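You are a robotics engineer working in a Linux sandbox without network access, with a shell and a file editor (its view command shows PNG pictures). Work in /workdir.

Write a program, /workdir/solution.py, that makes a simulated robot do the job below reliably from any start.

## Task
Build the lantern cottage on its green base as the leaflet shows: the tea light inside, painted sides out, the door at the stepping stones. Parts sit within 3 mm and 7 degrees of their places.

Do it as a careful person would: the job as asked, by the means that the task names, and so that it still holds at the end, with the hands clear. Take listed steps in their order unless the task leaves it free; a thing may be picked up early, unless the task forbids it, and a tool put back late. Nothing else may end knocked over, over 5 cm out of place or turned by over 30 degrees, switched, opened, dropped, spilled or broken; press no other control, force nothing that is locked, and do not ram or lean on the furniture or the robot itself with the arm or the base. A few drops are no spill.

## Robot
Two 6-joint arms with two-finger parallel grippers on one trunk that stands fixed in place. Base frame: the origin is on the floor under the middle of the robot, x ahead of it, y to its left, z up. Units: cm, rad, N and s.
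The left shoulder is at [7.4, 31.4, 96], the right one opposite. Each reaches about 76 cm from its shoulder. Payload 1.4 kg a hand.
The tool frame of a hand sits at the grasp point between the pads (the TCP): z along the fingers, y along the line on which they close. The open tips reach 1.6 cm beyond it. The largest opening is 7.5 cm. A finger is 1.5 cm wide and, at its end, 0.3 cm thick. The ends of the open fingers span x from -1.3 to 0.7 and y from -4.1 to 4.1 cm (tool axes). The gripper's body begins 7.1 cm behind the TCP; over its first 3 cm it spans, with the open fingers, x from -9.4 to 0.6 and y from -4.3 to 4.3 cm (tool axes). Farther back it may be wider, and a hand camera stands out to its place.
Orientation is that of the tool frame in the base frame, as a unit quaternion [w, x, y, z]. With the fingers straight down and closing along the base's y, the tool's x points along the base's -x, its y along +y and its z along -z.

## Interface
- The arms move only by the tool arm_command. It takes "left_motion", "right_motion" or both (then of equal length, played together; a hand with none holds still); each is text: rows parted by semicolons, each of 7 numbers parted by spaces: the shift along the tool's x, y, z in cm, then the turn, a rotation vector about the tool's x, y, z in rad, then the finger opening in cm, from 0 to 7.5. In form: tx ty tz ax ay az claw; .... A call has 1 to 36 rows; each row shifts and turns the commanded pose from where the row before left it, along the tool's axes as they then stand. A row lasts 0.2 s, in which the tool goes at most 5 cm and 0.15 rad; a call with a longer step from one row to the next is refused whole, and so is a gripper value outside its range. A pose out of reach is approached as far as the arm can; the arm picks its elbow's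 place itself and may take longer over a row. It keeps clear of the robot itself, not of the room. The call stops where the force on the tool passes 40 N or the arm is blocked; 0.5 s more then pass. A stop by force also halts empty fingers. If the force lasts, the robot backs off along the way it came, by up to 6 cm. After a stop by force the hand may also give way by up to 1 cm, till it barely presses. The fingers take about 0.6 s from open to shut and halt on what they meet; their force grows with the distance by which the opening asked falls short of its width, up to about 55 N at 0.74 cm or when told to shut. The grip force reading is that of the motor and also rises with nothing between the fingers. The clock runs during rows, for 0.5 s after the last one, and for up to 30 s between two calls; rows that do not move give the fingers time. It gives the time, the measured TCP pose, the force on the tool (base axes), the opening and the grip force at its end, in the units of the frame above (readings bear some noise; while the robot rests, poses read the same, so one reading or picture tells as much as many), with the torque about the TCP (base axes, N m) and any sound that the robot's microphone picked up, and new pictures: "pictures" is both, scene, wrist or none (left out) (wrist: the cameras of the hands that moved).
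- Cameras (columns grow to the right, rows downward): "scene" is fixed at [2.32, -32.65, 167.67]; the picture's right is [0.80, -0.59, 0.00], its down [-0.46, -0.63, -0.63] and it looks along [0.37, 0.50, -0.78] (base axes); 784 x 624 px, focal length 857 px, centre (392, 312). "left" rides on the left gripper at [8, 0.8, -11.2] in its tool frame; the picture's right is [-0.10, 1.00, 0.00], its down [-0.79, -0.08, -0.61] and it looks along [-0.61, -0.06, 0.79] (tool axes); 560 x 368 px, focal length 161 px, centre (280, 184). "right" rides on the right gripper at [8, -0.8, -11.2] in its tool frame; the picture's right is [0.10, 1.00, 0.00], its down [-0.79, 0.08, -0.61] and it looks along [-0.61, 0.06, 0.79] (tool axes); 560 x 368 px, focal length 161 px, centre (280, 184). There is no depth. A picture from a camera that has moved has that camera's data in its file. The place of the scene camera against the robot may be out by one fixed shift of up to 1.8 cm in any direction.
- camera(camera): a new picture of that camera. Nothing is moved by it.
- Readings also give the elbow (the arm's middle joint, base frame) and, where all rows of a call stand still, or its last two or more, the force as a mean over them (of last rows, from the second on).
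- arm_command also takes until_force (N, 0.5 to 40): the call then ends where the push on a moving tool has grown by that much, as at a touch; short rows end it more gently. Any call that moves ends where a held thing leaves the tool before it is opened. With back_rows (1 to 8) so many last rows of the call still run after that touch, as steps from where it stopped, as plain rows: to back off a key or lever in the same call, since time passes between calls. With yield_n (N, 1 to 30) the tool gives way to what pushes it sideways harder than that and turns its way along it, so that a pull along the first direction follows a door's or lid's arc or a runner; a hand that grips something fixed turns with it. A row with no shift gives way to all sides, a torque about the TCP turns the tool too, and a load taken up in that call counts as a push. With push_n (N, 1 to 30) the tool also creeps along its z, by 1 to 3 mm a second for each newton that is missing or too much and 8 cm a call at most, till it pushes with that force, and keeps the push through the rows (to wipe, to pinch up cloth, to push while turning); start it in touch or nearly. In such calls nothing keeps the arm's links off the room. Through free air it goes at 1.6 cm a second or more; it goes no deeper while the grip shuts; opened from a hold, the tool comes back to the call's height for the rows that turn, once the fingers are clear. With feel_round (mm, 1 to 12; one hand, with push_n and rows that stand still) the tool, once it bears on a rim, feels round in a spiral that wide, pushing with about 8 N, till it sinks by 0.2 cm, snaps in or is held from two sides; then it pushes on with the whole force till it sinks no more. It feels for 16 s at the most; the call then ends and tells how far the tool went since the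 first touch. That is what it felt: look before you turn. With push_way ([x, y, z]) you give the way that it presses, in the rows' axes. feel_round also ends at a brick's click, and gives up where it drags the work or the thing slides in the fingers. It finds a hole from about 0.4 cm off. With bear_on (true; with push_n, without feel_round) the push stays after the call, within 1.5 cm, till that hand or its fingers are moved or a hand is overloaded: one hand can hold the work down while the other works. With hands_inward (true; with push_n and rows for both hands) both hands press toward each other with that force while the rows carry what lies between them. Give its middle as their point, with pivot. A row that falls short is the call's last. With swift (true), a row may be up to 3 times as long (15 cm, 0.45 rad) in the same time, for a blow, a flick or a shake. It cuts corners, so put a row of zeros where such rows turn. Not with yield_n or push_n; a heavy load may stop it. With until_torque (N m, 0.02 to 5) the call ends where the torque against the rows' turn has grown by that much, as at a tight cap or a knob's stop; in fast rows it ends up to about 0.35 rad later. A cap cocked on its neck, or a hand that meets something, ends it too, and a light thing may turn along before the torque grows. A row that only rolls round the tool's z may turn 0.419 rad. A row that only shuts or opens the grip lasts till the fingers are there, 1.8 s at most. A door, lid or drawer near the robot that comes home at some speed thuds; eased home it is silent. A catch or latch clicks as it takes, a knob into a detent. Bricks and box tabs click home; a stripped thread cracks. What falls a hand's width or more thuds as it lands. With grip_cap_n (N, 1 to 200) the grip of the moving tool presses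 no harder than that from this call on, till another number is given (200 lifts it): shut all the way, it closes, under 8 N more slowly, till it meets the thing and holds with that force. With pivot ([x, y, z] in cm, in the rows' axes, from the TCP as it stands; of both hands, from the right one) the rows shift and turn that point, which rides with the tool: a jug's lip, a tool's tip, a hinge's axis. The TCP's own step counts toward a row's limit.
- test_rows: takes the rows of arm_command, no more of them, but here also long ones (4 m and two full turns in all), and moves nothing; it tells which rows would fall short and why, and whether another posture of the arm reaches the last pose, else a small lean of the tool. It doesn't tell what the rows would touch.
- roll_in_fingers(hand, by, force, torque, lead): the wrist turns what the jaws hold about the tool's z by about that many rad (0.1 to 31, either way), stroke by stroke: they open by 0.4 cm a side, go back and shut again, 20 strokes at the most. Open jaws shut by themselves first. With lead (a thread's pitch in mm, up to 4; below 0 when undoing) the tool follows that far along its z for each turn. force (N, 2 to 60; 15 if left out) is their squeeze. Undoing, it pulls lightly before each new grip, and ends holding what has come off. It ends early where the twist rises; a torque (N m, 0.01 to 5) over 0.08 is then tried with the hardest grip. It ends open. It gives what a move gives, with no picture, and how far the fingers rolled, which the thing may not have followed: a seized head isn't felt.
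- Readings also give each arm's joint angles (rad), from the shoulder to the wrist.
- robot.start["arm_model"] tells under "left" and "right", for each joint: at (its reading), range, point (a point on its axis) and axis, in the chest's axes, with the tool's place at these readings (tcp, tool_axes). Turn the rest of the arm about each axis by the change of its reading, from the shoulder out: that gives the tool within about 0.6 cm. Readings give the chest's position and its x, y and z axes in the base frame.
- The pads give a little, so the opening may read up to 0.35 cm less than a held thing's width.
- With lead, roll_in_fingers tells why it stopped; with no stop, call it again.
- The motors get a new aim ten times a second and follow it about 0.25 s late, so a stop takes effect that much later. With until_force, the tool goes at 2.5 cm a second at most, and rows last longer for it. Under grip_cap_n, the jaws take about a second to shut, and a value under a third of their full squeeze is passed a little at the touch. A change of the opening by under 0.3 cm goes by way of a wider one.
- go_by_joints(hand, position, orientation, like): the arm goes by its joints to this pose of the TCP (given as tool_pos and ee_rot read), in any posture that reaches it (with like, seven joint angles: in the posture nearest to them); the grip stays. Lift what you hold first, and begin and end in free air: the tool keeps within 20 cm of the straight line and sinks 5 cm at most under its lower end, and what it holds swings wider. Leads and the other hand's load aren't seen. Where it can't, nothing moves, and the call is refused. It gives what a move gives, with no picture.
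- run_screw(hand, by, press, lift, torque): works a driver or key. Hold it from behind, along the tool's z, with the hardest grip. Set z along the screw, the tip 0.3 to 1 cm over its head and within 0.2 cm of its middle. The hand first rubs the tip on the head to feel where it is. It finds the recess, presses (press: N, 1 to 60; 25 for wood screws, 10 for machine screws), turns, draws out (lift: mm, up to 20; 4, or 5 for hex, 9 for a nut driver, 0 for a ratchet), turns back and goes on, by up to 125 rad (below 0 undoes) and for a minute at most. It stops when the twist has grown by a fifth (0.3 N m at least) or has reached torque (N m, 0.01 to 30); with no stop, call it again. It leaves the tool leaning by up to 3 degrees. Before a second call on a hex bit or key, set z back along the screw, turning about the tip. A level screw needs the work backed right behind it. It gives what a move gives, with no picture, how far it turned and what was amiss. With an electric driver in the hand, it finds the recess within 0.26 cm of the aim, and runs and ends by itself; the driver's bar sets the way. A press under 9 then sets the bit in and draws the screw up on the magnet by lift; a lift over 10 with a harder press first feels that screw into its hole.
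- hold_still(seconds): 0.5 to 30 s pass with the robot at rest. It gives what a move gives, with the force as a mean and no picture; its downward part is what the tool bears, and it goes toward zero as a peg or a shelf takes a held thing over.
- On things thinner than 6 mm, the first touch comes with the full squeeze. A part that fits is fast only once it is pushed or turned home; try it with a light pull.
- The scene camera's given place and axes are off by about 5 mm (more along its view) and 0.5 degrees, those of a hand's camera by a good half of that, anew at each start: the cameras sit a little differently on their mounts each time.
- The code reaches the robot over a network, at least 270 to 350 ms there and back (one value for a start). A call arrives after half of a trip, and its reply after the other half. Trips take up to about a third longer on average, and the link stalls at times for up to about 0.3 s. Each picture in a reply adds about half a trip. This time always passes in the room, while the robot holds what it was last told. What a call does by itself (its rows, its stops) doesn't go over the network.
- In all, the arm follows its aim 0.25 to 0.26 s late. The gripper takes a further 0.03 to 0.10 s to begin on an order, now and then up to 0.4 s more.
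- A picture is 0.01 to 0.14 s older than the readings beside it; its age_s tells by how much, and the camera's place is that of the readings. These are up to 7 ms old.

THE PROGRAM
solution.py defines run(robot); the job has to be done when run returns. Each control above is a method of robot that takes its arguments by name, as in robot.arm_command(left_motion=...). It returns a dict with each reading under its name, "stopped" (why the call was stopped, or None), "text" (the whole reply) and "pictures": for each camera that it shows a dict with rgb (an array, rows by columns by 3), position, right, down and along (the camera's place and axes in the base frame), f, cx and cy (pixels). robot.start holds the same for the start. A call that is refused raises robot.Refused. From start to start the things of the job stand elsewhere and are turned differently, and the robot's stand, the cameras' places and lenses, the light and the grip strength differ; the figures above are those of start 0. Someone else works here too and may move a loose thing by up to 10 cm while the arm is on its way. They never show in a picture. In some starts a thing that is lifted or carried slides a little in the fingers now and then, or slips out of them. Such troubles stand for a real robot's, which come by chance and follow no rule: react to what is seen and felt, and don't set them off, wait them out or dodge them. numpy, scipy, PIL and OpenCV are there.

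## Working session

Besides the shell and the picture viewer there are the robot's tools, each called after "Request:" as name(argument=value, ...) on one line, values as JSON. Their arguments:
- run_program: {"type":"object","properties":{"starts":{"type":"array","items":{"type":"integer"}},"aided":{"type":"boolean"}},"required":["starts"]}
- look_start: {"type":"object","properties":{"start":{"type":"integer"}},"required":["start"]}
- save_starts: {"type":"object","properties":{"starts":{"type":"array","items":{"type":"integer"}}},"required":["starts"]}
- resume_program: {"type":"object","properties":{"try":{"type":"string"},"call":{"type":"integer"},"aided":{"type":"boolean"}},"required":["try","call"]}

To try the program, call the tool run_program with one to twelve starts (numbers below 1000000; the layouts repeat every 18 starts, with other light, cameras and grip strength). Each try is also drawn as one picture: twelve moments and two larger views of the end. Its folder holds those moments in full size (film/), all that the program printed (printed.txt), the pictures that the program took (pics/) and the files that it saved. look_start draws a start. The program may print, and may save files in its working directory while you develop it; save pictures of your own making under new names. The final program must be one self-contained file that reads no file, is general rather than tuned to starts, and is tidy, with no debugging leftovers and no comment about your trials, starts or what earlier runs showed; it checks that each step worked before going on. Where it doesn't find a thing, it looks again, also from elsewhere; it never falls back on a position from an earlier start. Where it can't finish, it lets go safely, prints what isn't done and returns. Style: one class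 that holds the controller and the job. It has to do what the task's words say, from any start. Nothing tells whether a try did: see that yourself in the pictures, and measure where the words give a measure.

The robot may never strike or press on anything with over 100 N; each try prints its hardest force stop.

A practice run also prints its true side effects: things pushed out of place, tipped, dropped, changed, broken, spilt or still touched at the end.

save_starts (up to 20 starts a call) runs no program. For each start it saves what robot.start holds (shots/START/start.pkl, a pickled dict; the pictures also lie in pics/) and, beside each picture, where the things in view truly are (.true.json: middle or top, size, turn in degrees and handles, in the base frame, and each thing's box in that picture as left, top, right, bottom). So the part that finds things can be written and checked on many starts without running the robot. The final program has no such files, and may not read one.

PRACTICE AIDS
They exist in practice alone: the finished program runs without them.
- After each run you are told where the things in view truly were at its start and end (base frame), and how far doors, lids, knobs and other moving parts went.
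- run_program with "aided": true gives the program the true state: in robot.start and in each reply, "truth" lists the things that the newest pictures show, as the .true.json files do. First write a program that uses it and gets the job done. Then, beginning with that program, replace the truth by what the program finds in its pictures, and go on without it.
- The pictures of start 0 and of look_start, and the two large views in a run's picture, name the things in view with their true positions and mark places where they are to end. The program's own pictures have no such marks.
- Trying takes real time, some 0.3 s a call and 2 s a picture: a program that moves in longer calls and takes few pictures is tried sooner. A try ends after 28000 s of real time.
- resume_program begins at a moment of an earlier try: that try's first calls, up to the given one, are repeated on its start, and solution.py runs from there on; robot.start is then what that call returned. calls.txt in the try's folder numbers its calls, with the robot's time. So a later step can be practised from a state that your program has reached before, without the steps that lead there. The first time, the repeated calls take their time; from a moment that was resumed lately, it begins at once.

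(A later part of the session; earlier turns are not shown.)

View /workdir/tmp/m0.png

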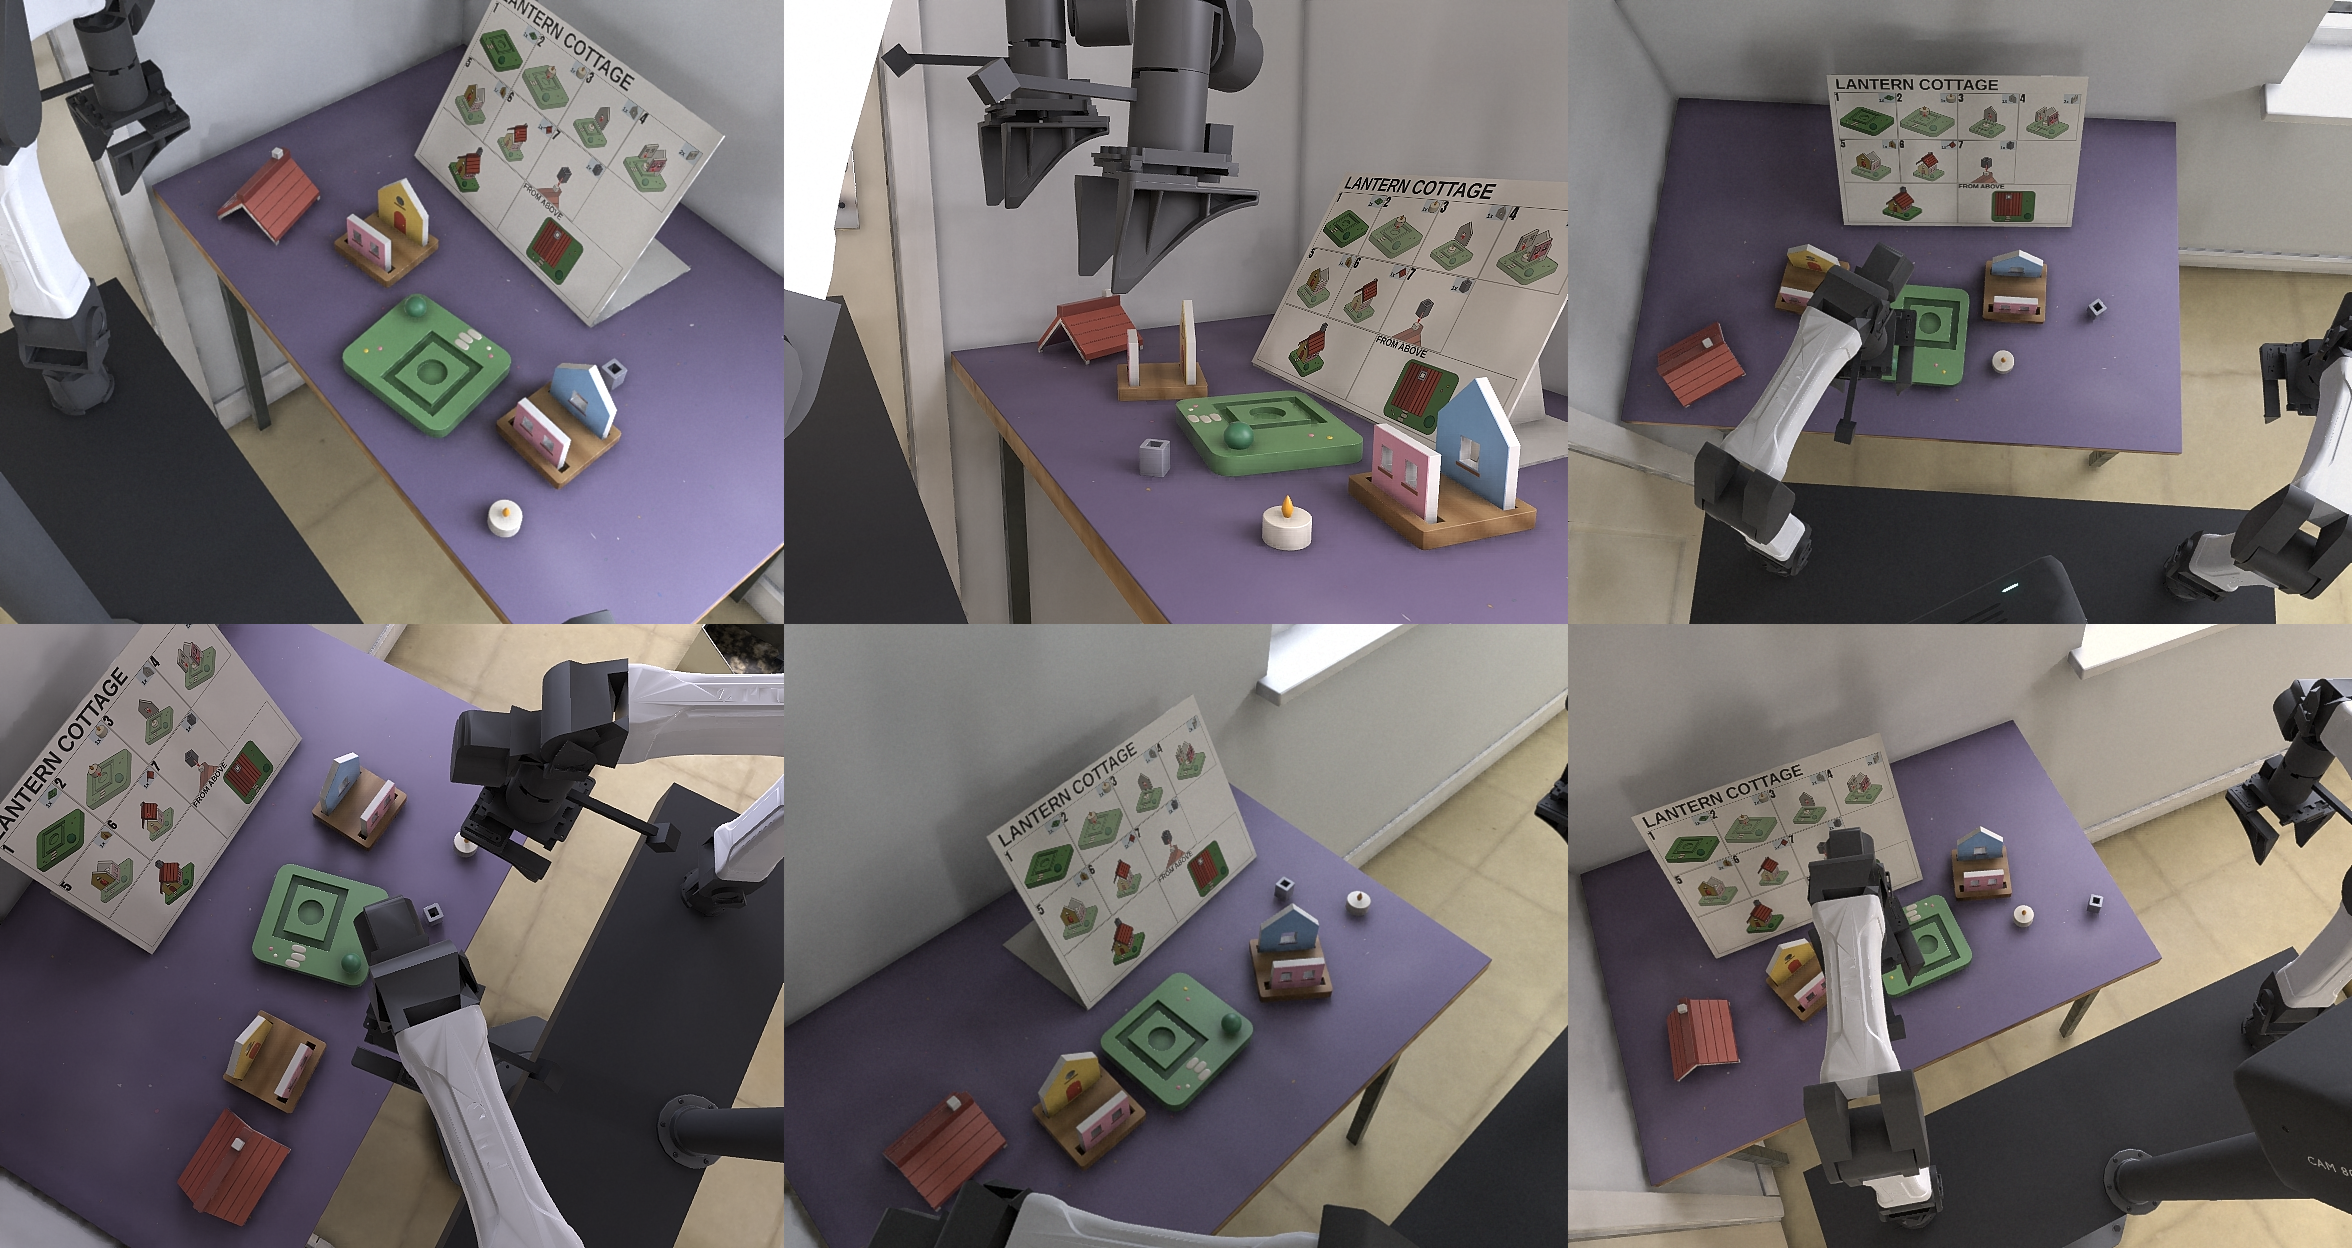

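View /workdir/tmp/m1.png

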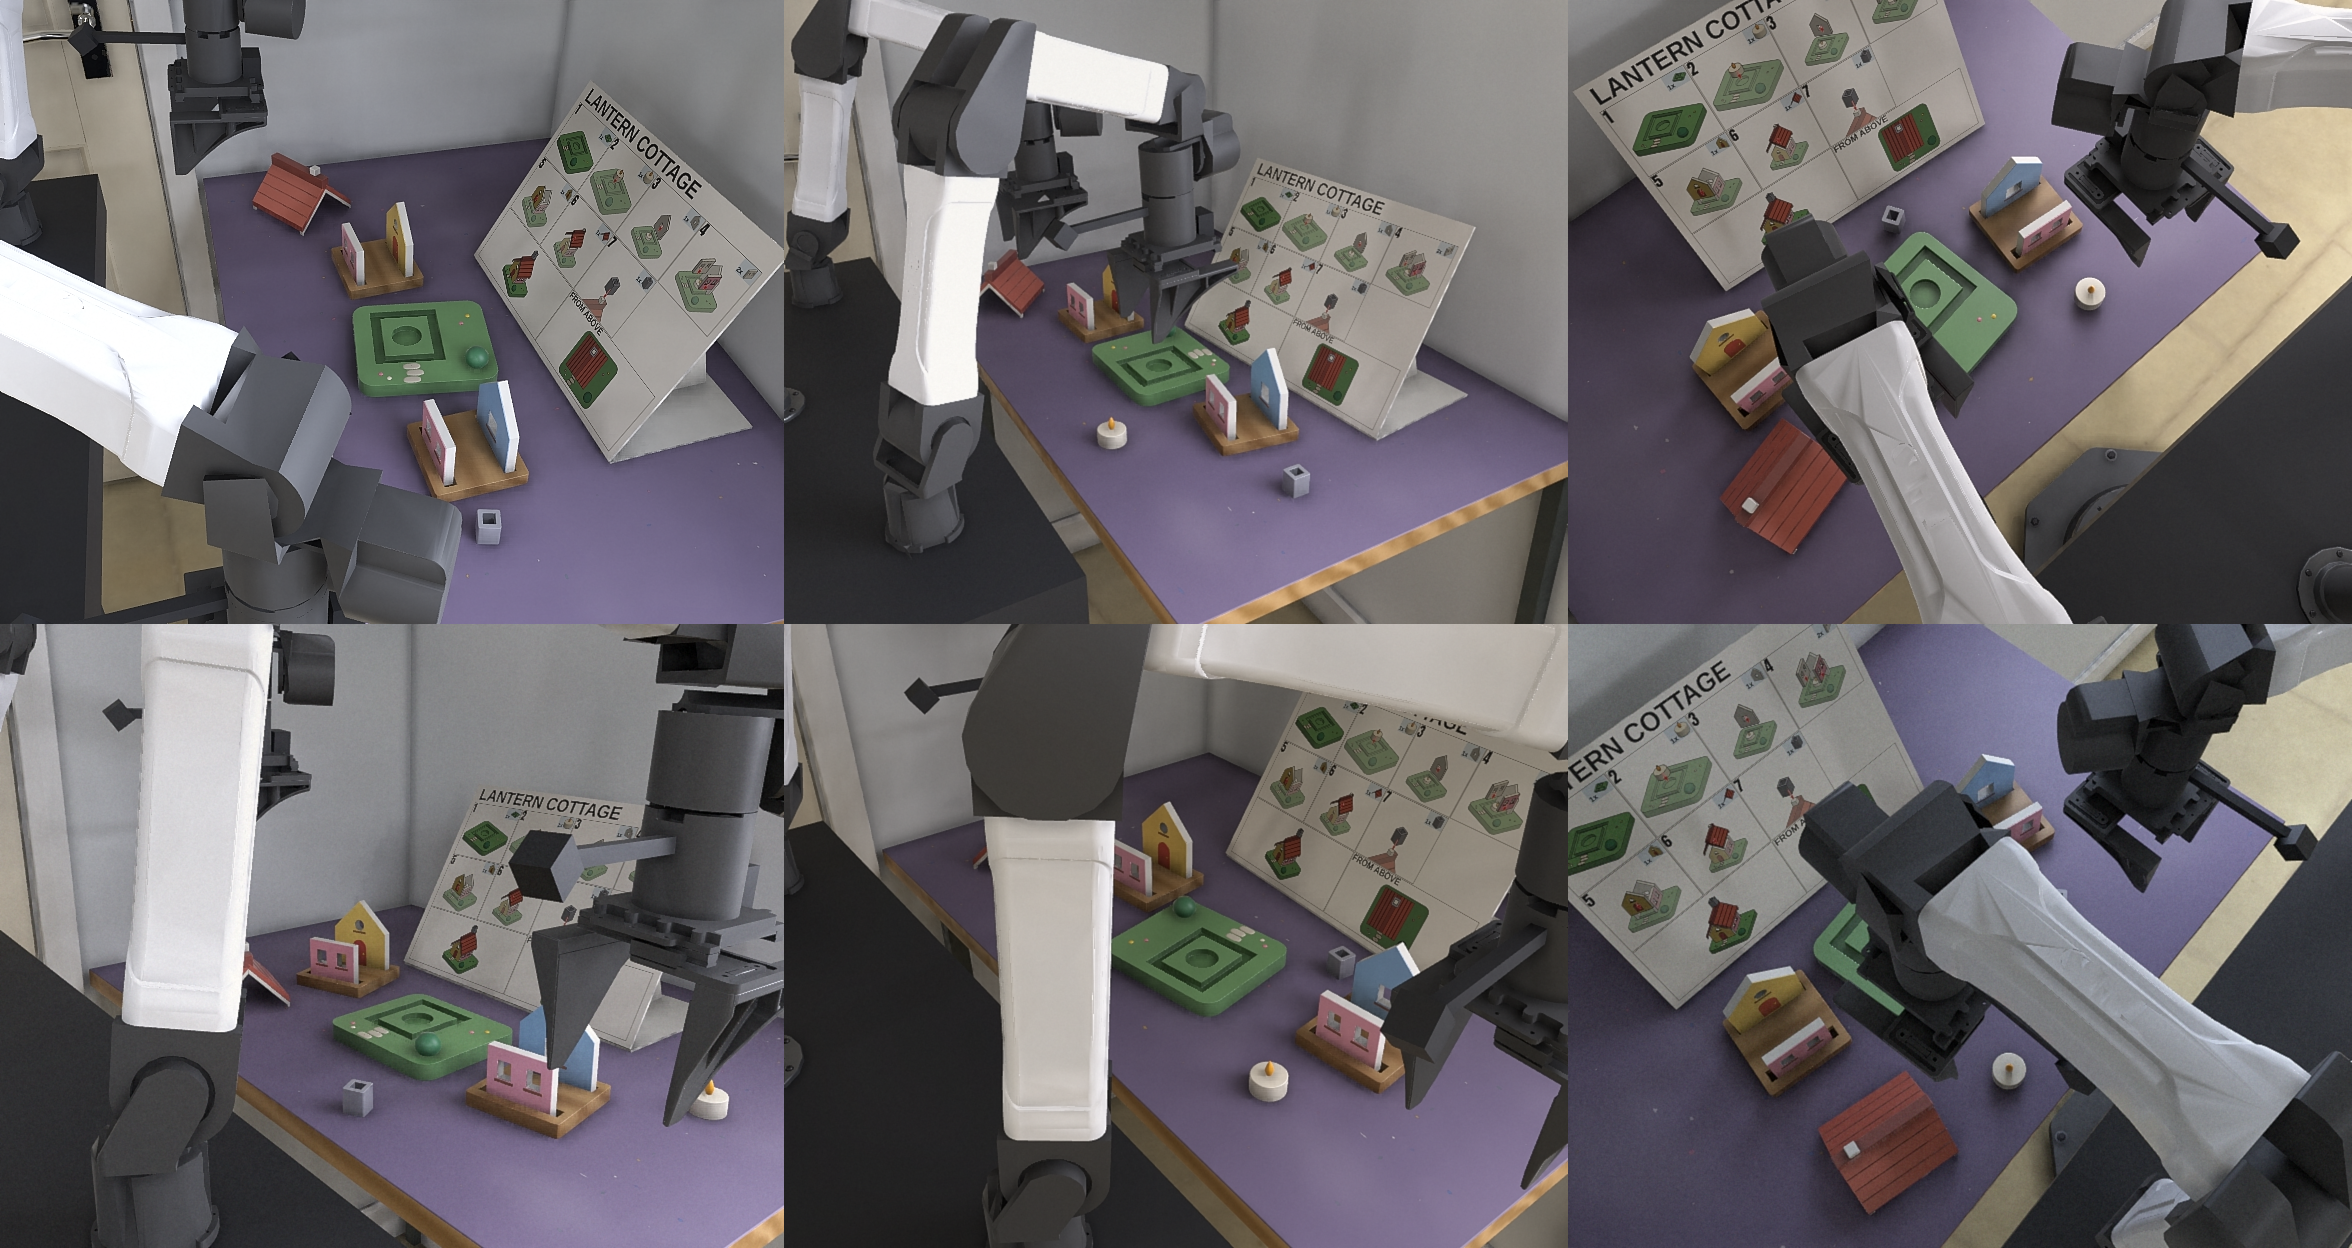

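View /workdir/tmp/m2.png

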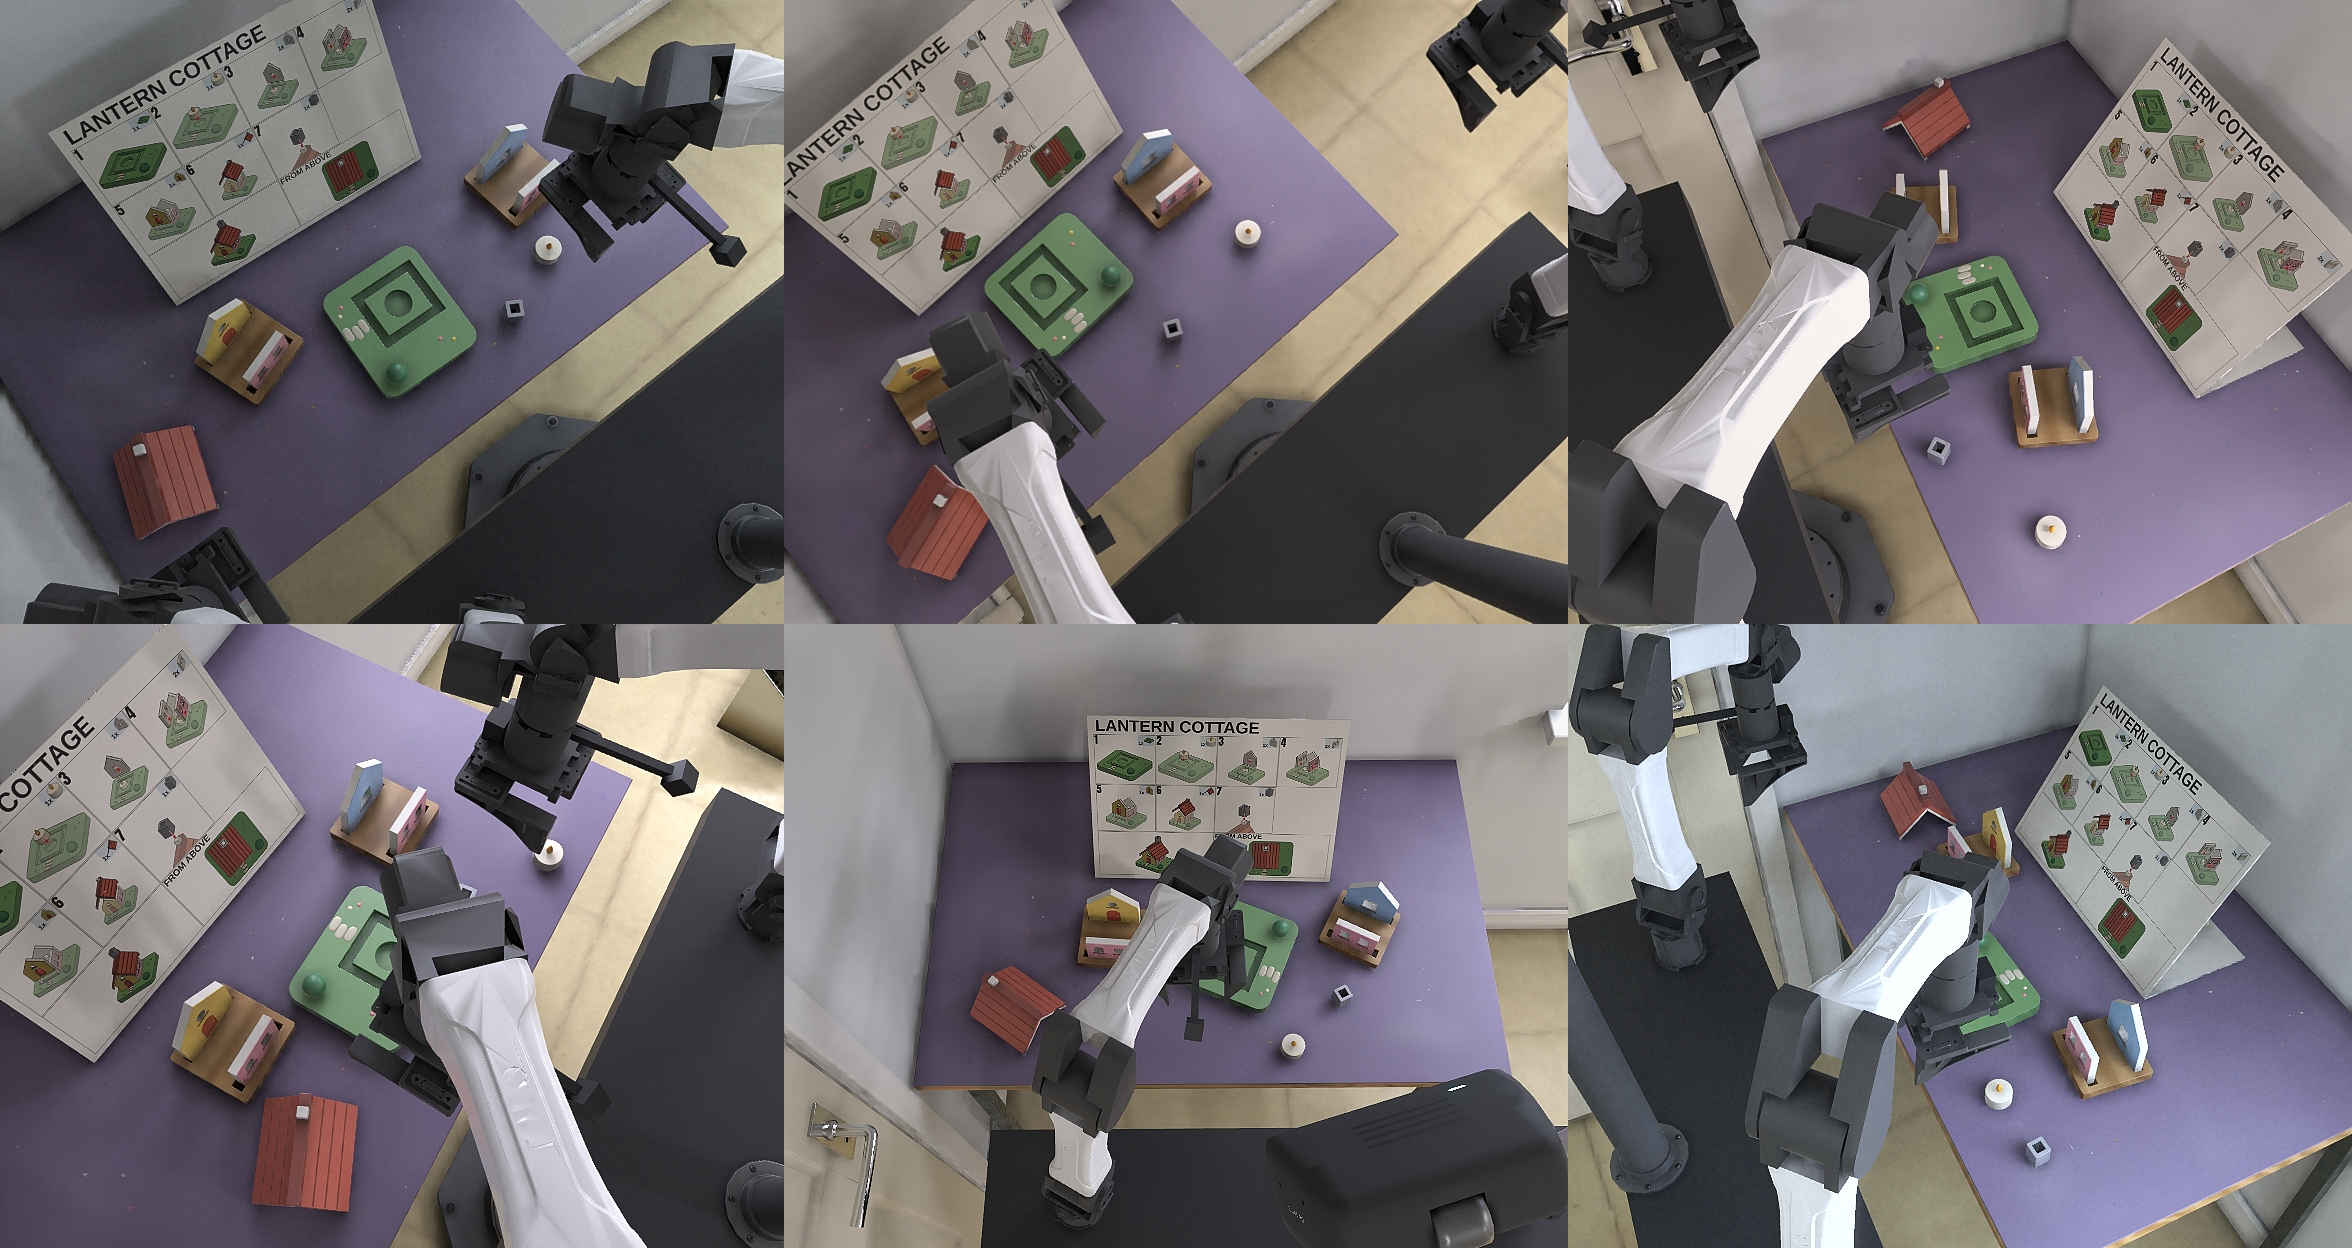

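```bash
cd /workdir; python3 -c "
import pickle, numpy as np, cv2
def im(s): return pickle.load(open(f'shots/{s}/start.pkl','rb'))['pictures']['scene']['rgb']
a=im(1)
src=np.float32([[556,176],[830,186],[722,440],[470,360]])
c=cv2.resize(a[160:460,460:784],None,fx=5,fy=5,interpolation=cv2.INTER_CUBIC)
cv2.imwrite('tmp/leaf1.png',c[:,:,::-1])
c=cv2.resize(a[270:570,230:784],None,fx=3.5,fy=3.5,interpolation=cv2.INTER_CUBIC)
cv2.imwrite('tmp/parts1.png',c[:,:,::-1])
a=im(12)
c=cv2.resize(a[0:310,40:430],None,fx=4.5,fy=4.5,interpolation=cv2.INTER_CUBIC)
cv2.imwrite('tmp/leaf12.png',c[:,:,::-1])
"
```

```text
(no output)
```

View /workdir/tmp/leaf1.png

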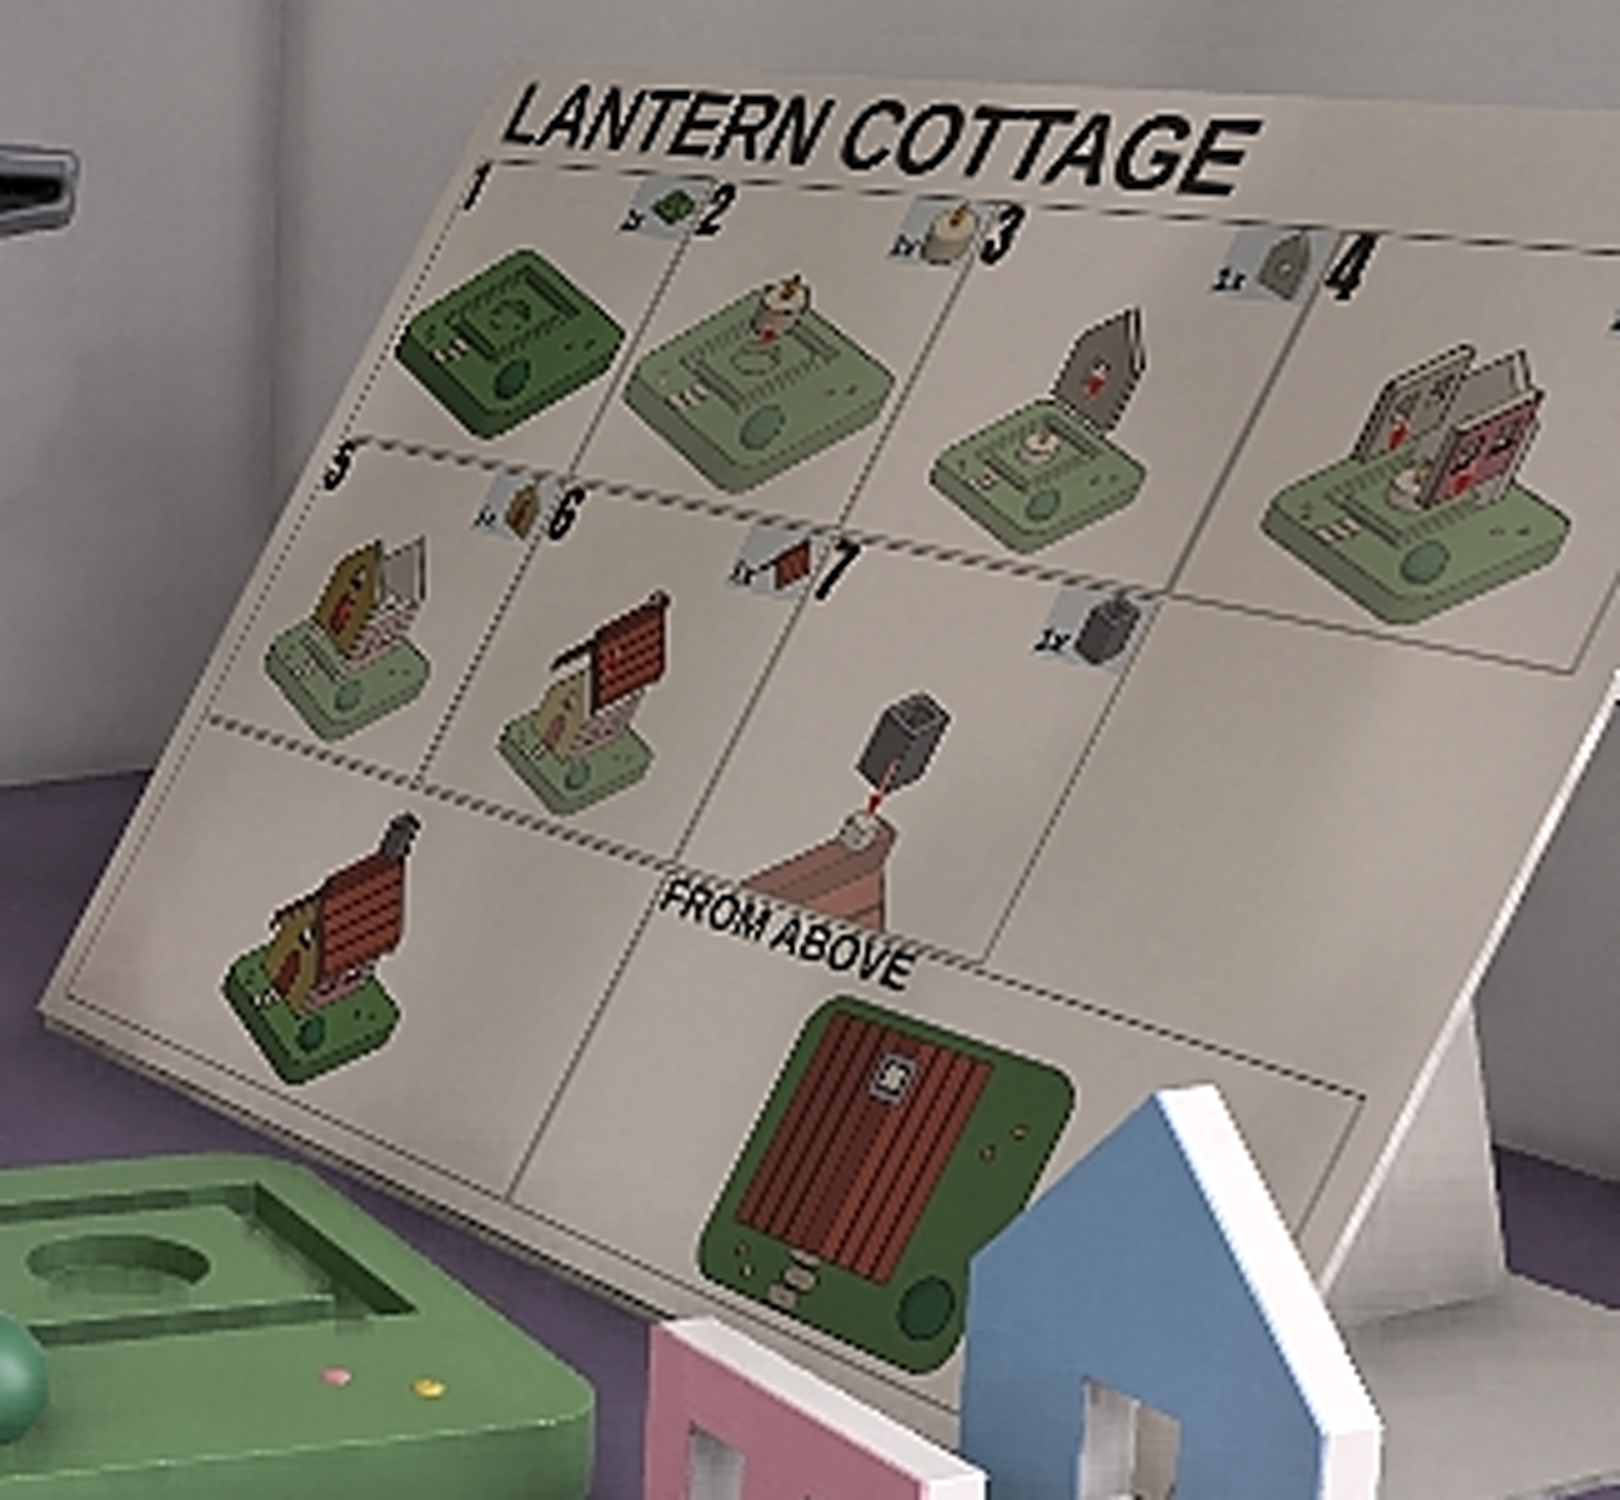

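View /workdir/tmp/parts1.png

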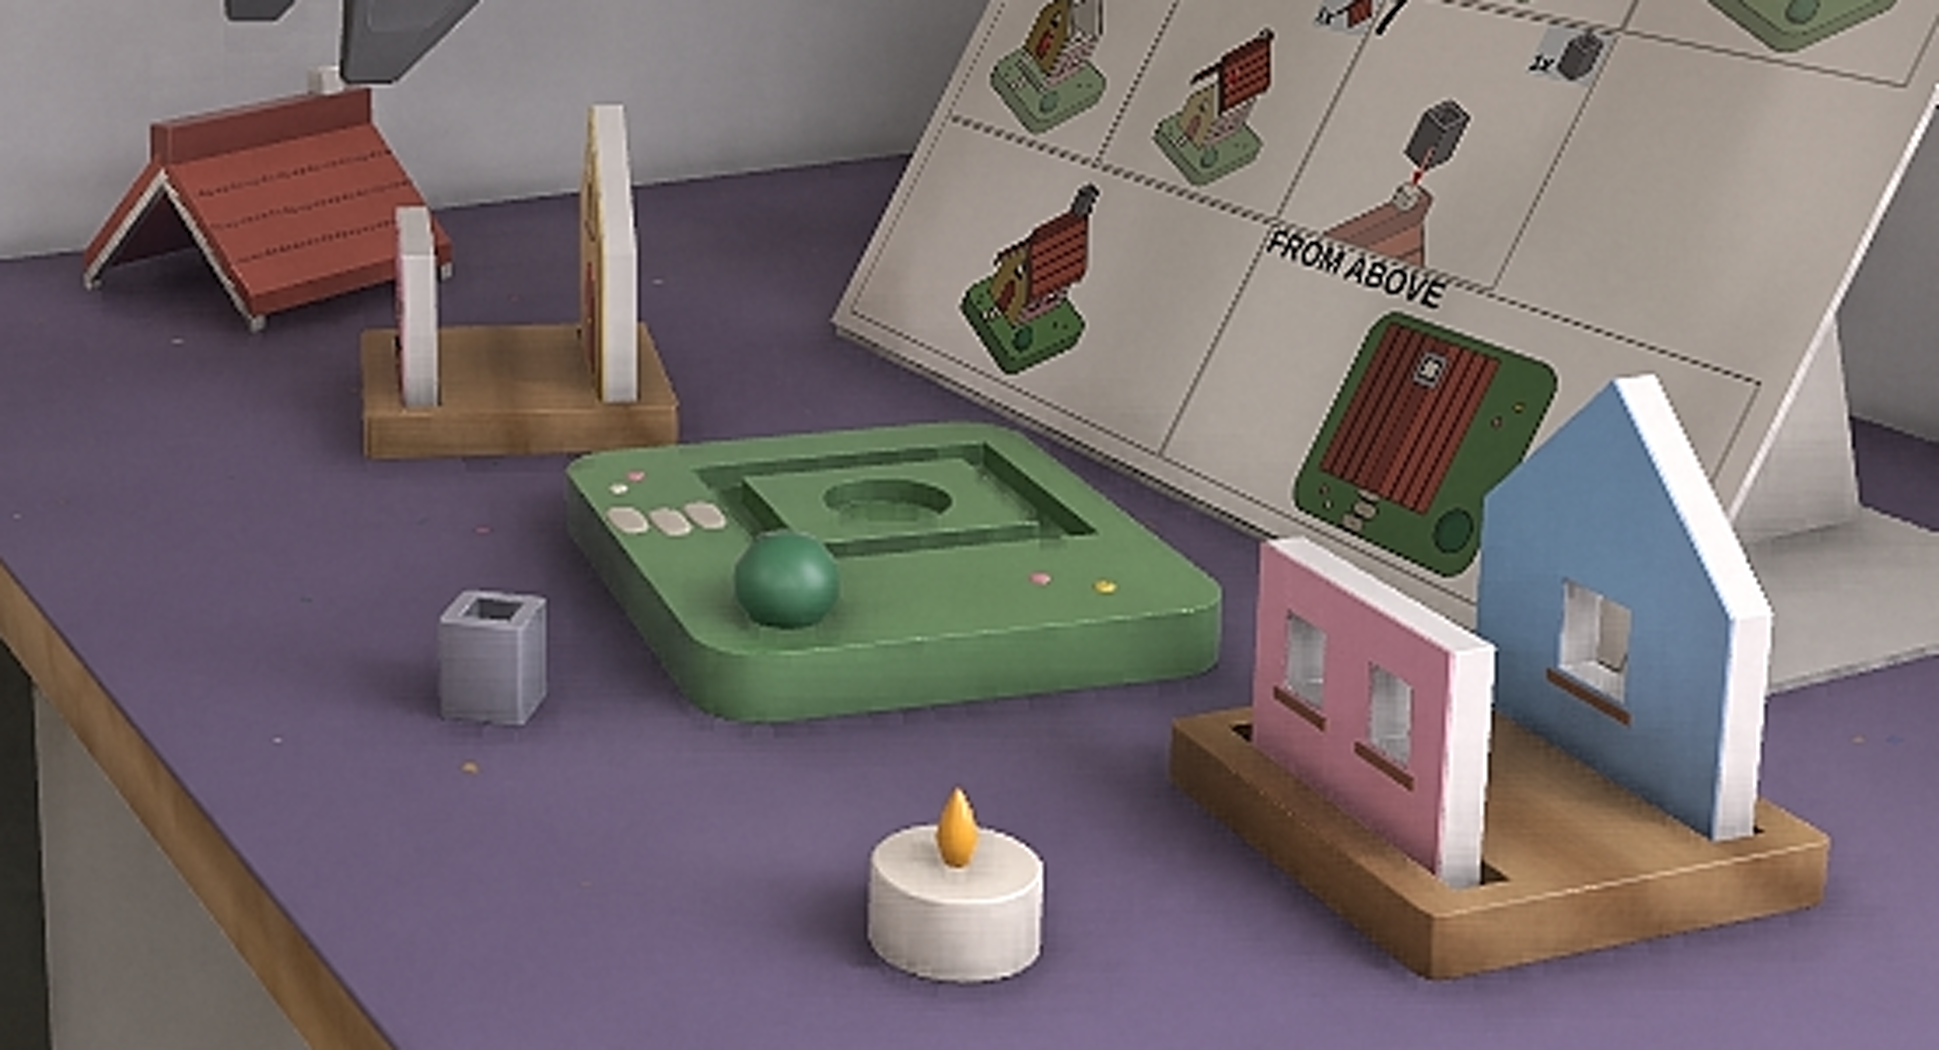

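Request:
look_start(start=1)

```text
time_s: 0.0
left_tool_pos: [30.48, 13.62, 100.09]
left_ee_rot: [-0.003, 0.0, 1.0, -0.001]
left_wrist_force: [-0.2, -0.5, 0.4]
left_moment: [0.01, 0.0, -0.02]
left_gripper_width: 7.51
left_grasp_force: 0.0
left_joint angles: [0.513, 0.236, 0.0, 1.48, 1.429, 1.566, 0.513]
left_elbow: [13.11, 26.0, 121.69]
right_tool_pos: [32.07, -9.29, 95.89]
right_ee_rot: [0.0, -0.001, 1.0, 0.003]
right_wrist_force: [0.1, -0.3, 0.7]
right_moment: [0.0, -0.03, -0.03]
right_gripper_width: 7.51
right_grasp_force: 0.2
right_joint angles: [0.595, 0.37, 0.0, 1.468, 1.3, 1.566, 0.593]
right_elbow: [15.59, -23.48, 120.59]
chest position: [-0.0, 0.0, 96.0]
chest axes: [[1.0, 0.0, 0.0], [0.0, 1.0, 0.0], [0.0, 0.0, 1.0]]
pictures: runs/002_start1/pics/000_scene.png, runs/002_start1/pics/000_right.png, runs/002_start1/pics/000_left.png
```

View /workdir/runs/002_start1/pics/000_scene.png

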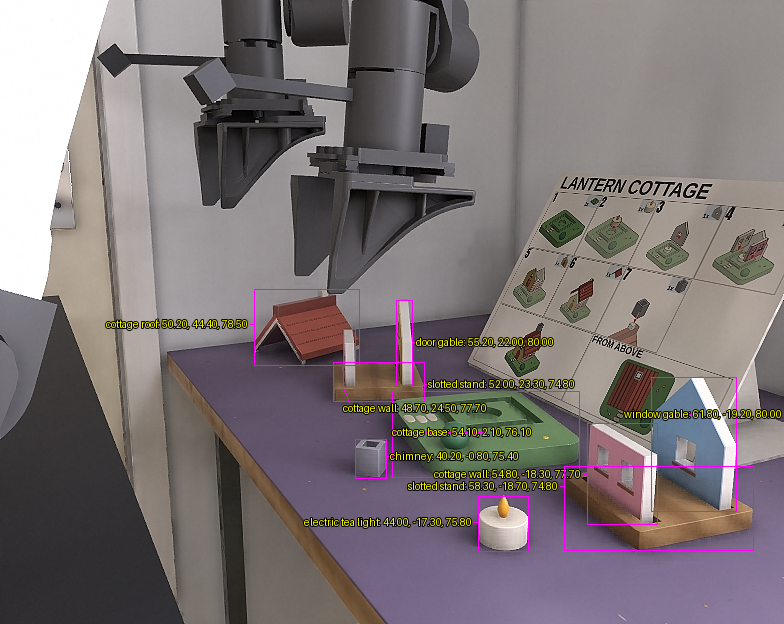

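```bash
cd /workdir; ls -R runs; python3 -c "
import pickle, numpy as np, cv2
W=np.zeros((368*6,560*4,3),np.uint8)
for s in range(12):
    d=pickle.load(open(f'shots/{s}/start.pkl','rb'))['pictures']
    W[368*(s//2):368*(s//2+1),1120*(s%2):1120*(s%2)+560]=d['left']['rgb']
    W[368*(s//2):368*(s//2+1),1120*(s%2)+560:1120*(s%2)+1120]=d['right']['rgb']
cv2.imwrite('tmp/w.png',W[:,:,::-1])
for s in range(18):
    d=pickle.load(open(f'shots/{s}/start.pkl','rb'))
    print(s,d['left_tool_pos'],d['right_tool_pos'],d['pictures']['left']['f'],d['pictures']['right']['f'],d['pictures']['left']['rgb'].shape,d['pictures']['left']['cx'],d['pictures']['scene']['rgb'].shape)
"
```

```text
runs:
002_start1

runs/002_start1:
pics

runs/002_start1/pics:
000_left.json
000_left.png
000_right.json
000_right.png
000_scene.json
000_scene.png
0 [21.51, 51.13, 95.91] [29.48, -40.67, 95.29] 161.4 161.4 (368, 560, 3) 280.0 (624, 784, 3)
1 [30.48, 13.62, 100.09] [32.07, -9.29, 95.89] 161.4 161.4 (368, 560, 3) 280.0 (624, 784, 3)
2 [28.53, 17.29, 102.78] [28.59, -42.89, 98.16] 161.4 161.4 (368, 560, 3) 280.0 (624, 784, 3)
3 [26.45, 6.41, 99.2] [27.85, -18.49, 101.15] 161.4 161.4 (368, 560, 3) 280.0 (624, 784, 3)
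4 [25.82, 46.96, 95.79] [26.51, -45.77, 95.71] 161.4 161.4 (368, 560, 3) 280.0 (624, 784, 3)
5 [31.84, 23.17, 101.31] [28.29, -42.99, 99.89] 161.4 161.4 (368, 560, 3) 280.0 (624, 784, 3)
6 [28.88, 16.8, 102.4] [26.52, -45.72, 95.96] 161.4 161.4 (368, 560, 3) 280.0 (624, 784, 3)
7 [30.94, 12.46, 95.96] [34.43, -19.27, 95.98] 161.4 161.4 (368, 560, 3) 280.0 (624, 784, 3)
8 [32.42, 22.66, 99.17] [32.19, -9.01, 96.01] 161.4 161.4 (368, 560, 3) 280.0 (624, 784, 3)
9 [31.31, 12.01, 100.43] [26.16, -46.19, 95.78] 161.4 161.4 (368, 560, 3) 280.0 (624, 784, 3)
10 [30.04, 14.54, 96.03] [25.82, -46.7, 98.95] 161.4 161.4 (368, 560, 3) 280.0 (624, 784, 3)
11 [28.32, 27.39, 101.99] [27.31, -0.3, 95.82] 161.4 161.4 (368, 560, 3) 280.0 (624, 784, 3)
12 [21.8, 50.42, 99.06] [32.12, -8.48, 95.93] 161.4 161.4 (368, 560, 3) 280.0 (624, 784, 3)
13 [31.11, 24.38, 98.86] [29.09, -42.04, 98.62] 161.4 161.4 (368, 560, 3) 280.0 (624, 784, 3)
14 [23.79, 49.55, 95.99] [25.88, -8.43, 99.55] 161.4 161.4 (368, 560, 3) 280.0 (624, 784, 3)
15 [27.11, 3.91, 96.17] [31.67, -23.47, 96.05] 161.4 161.4 (368, 560, 3) 280.0 (624, 784, 3)
16 [30.48, 13.76, 101.88] [27.09, -45.25, 101.98] 161.4 161.4 (368, 560, 3) 280.0 (624, 784, 3)
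17 [22.24, 50.78, 95.88] [26.53, -6.24, 98.33] 161.4 161.4 (368, 560, 3) 280.0 (624, 784, 3)
```

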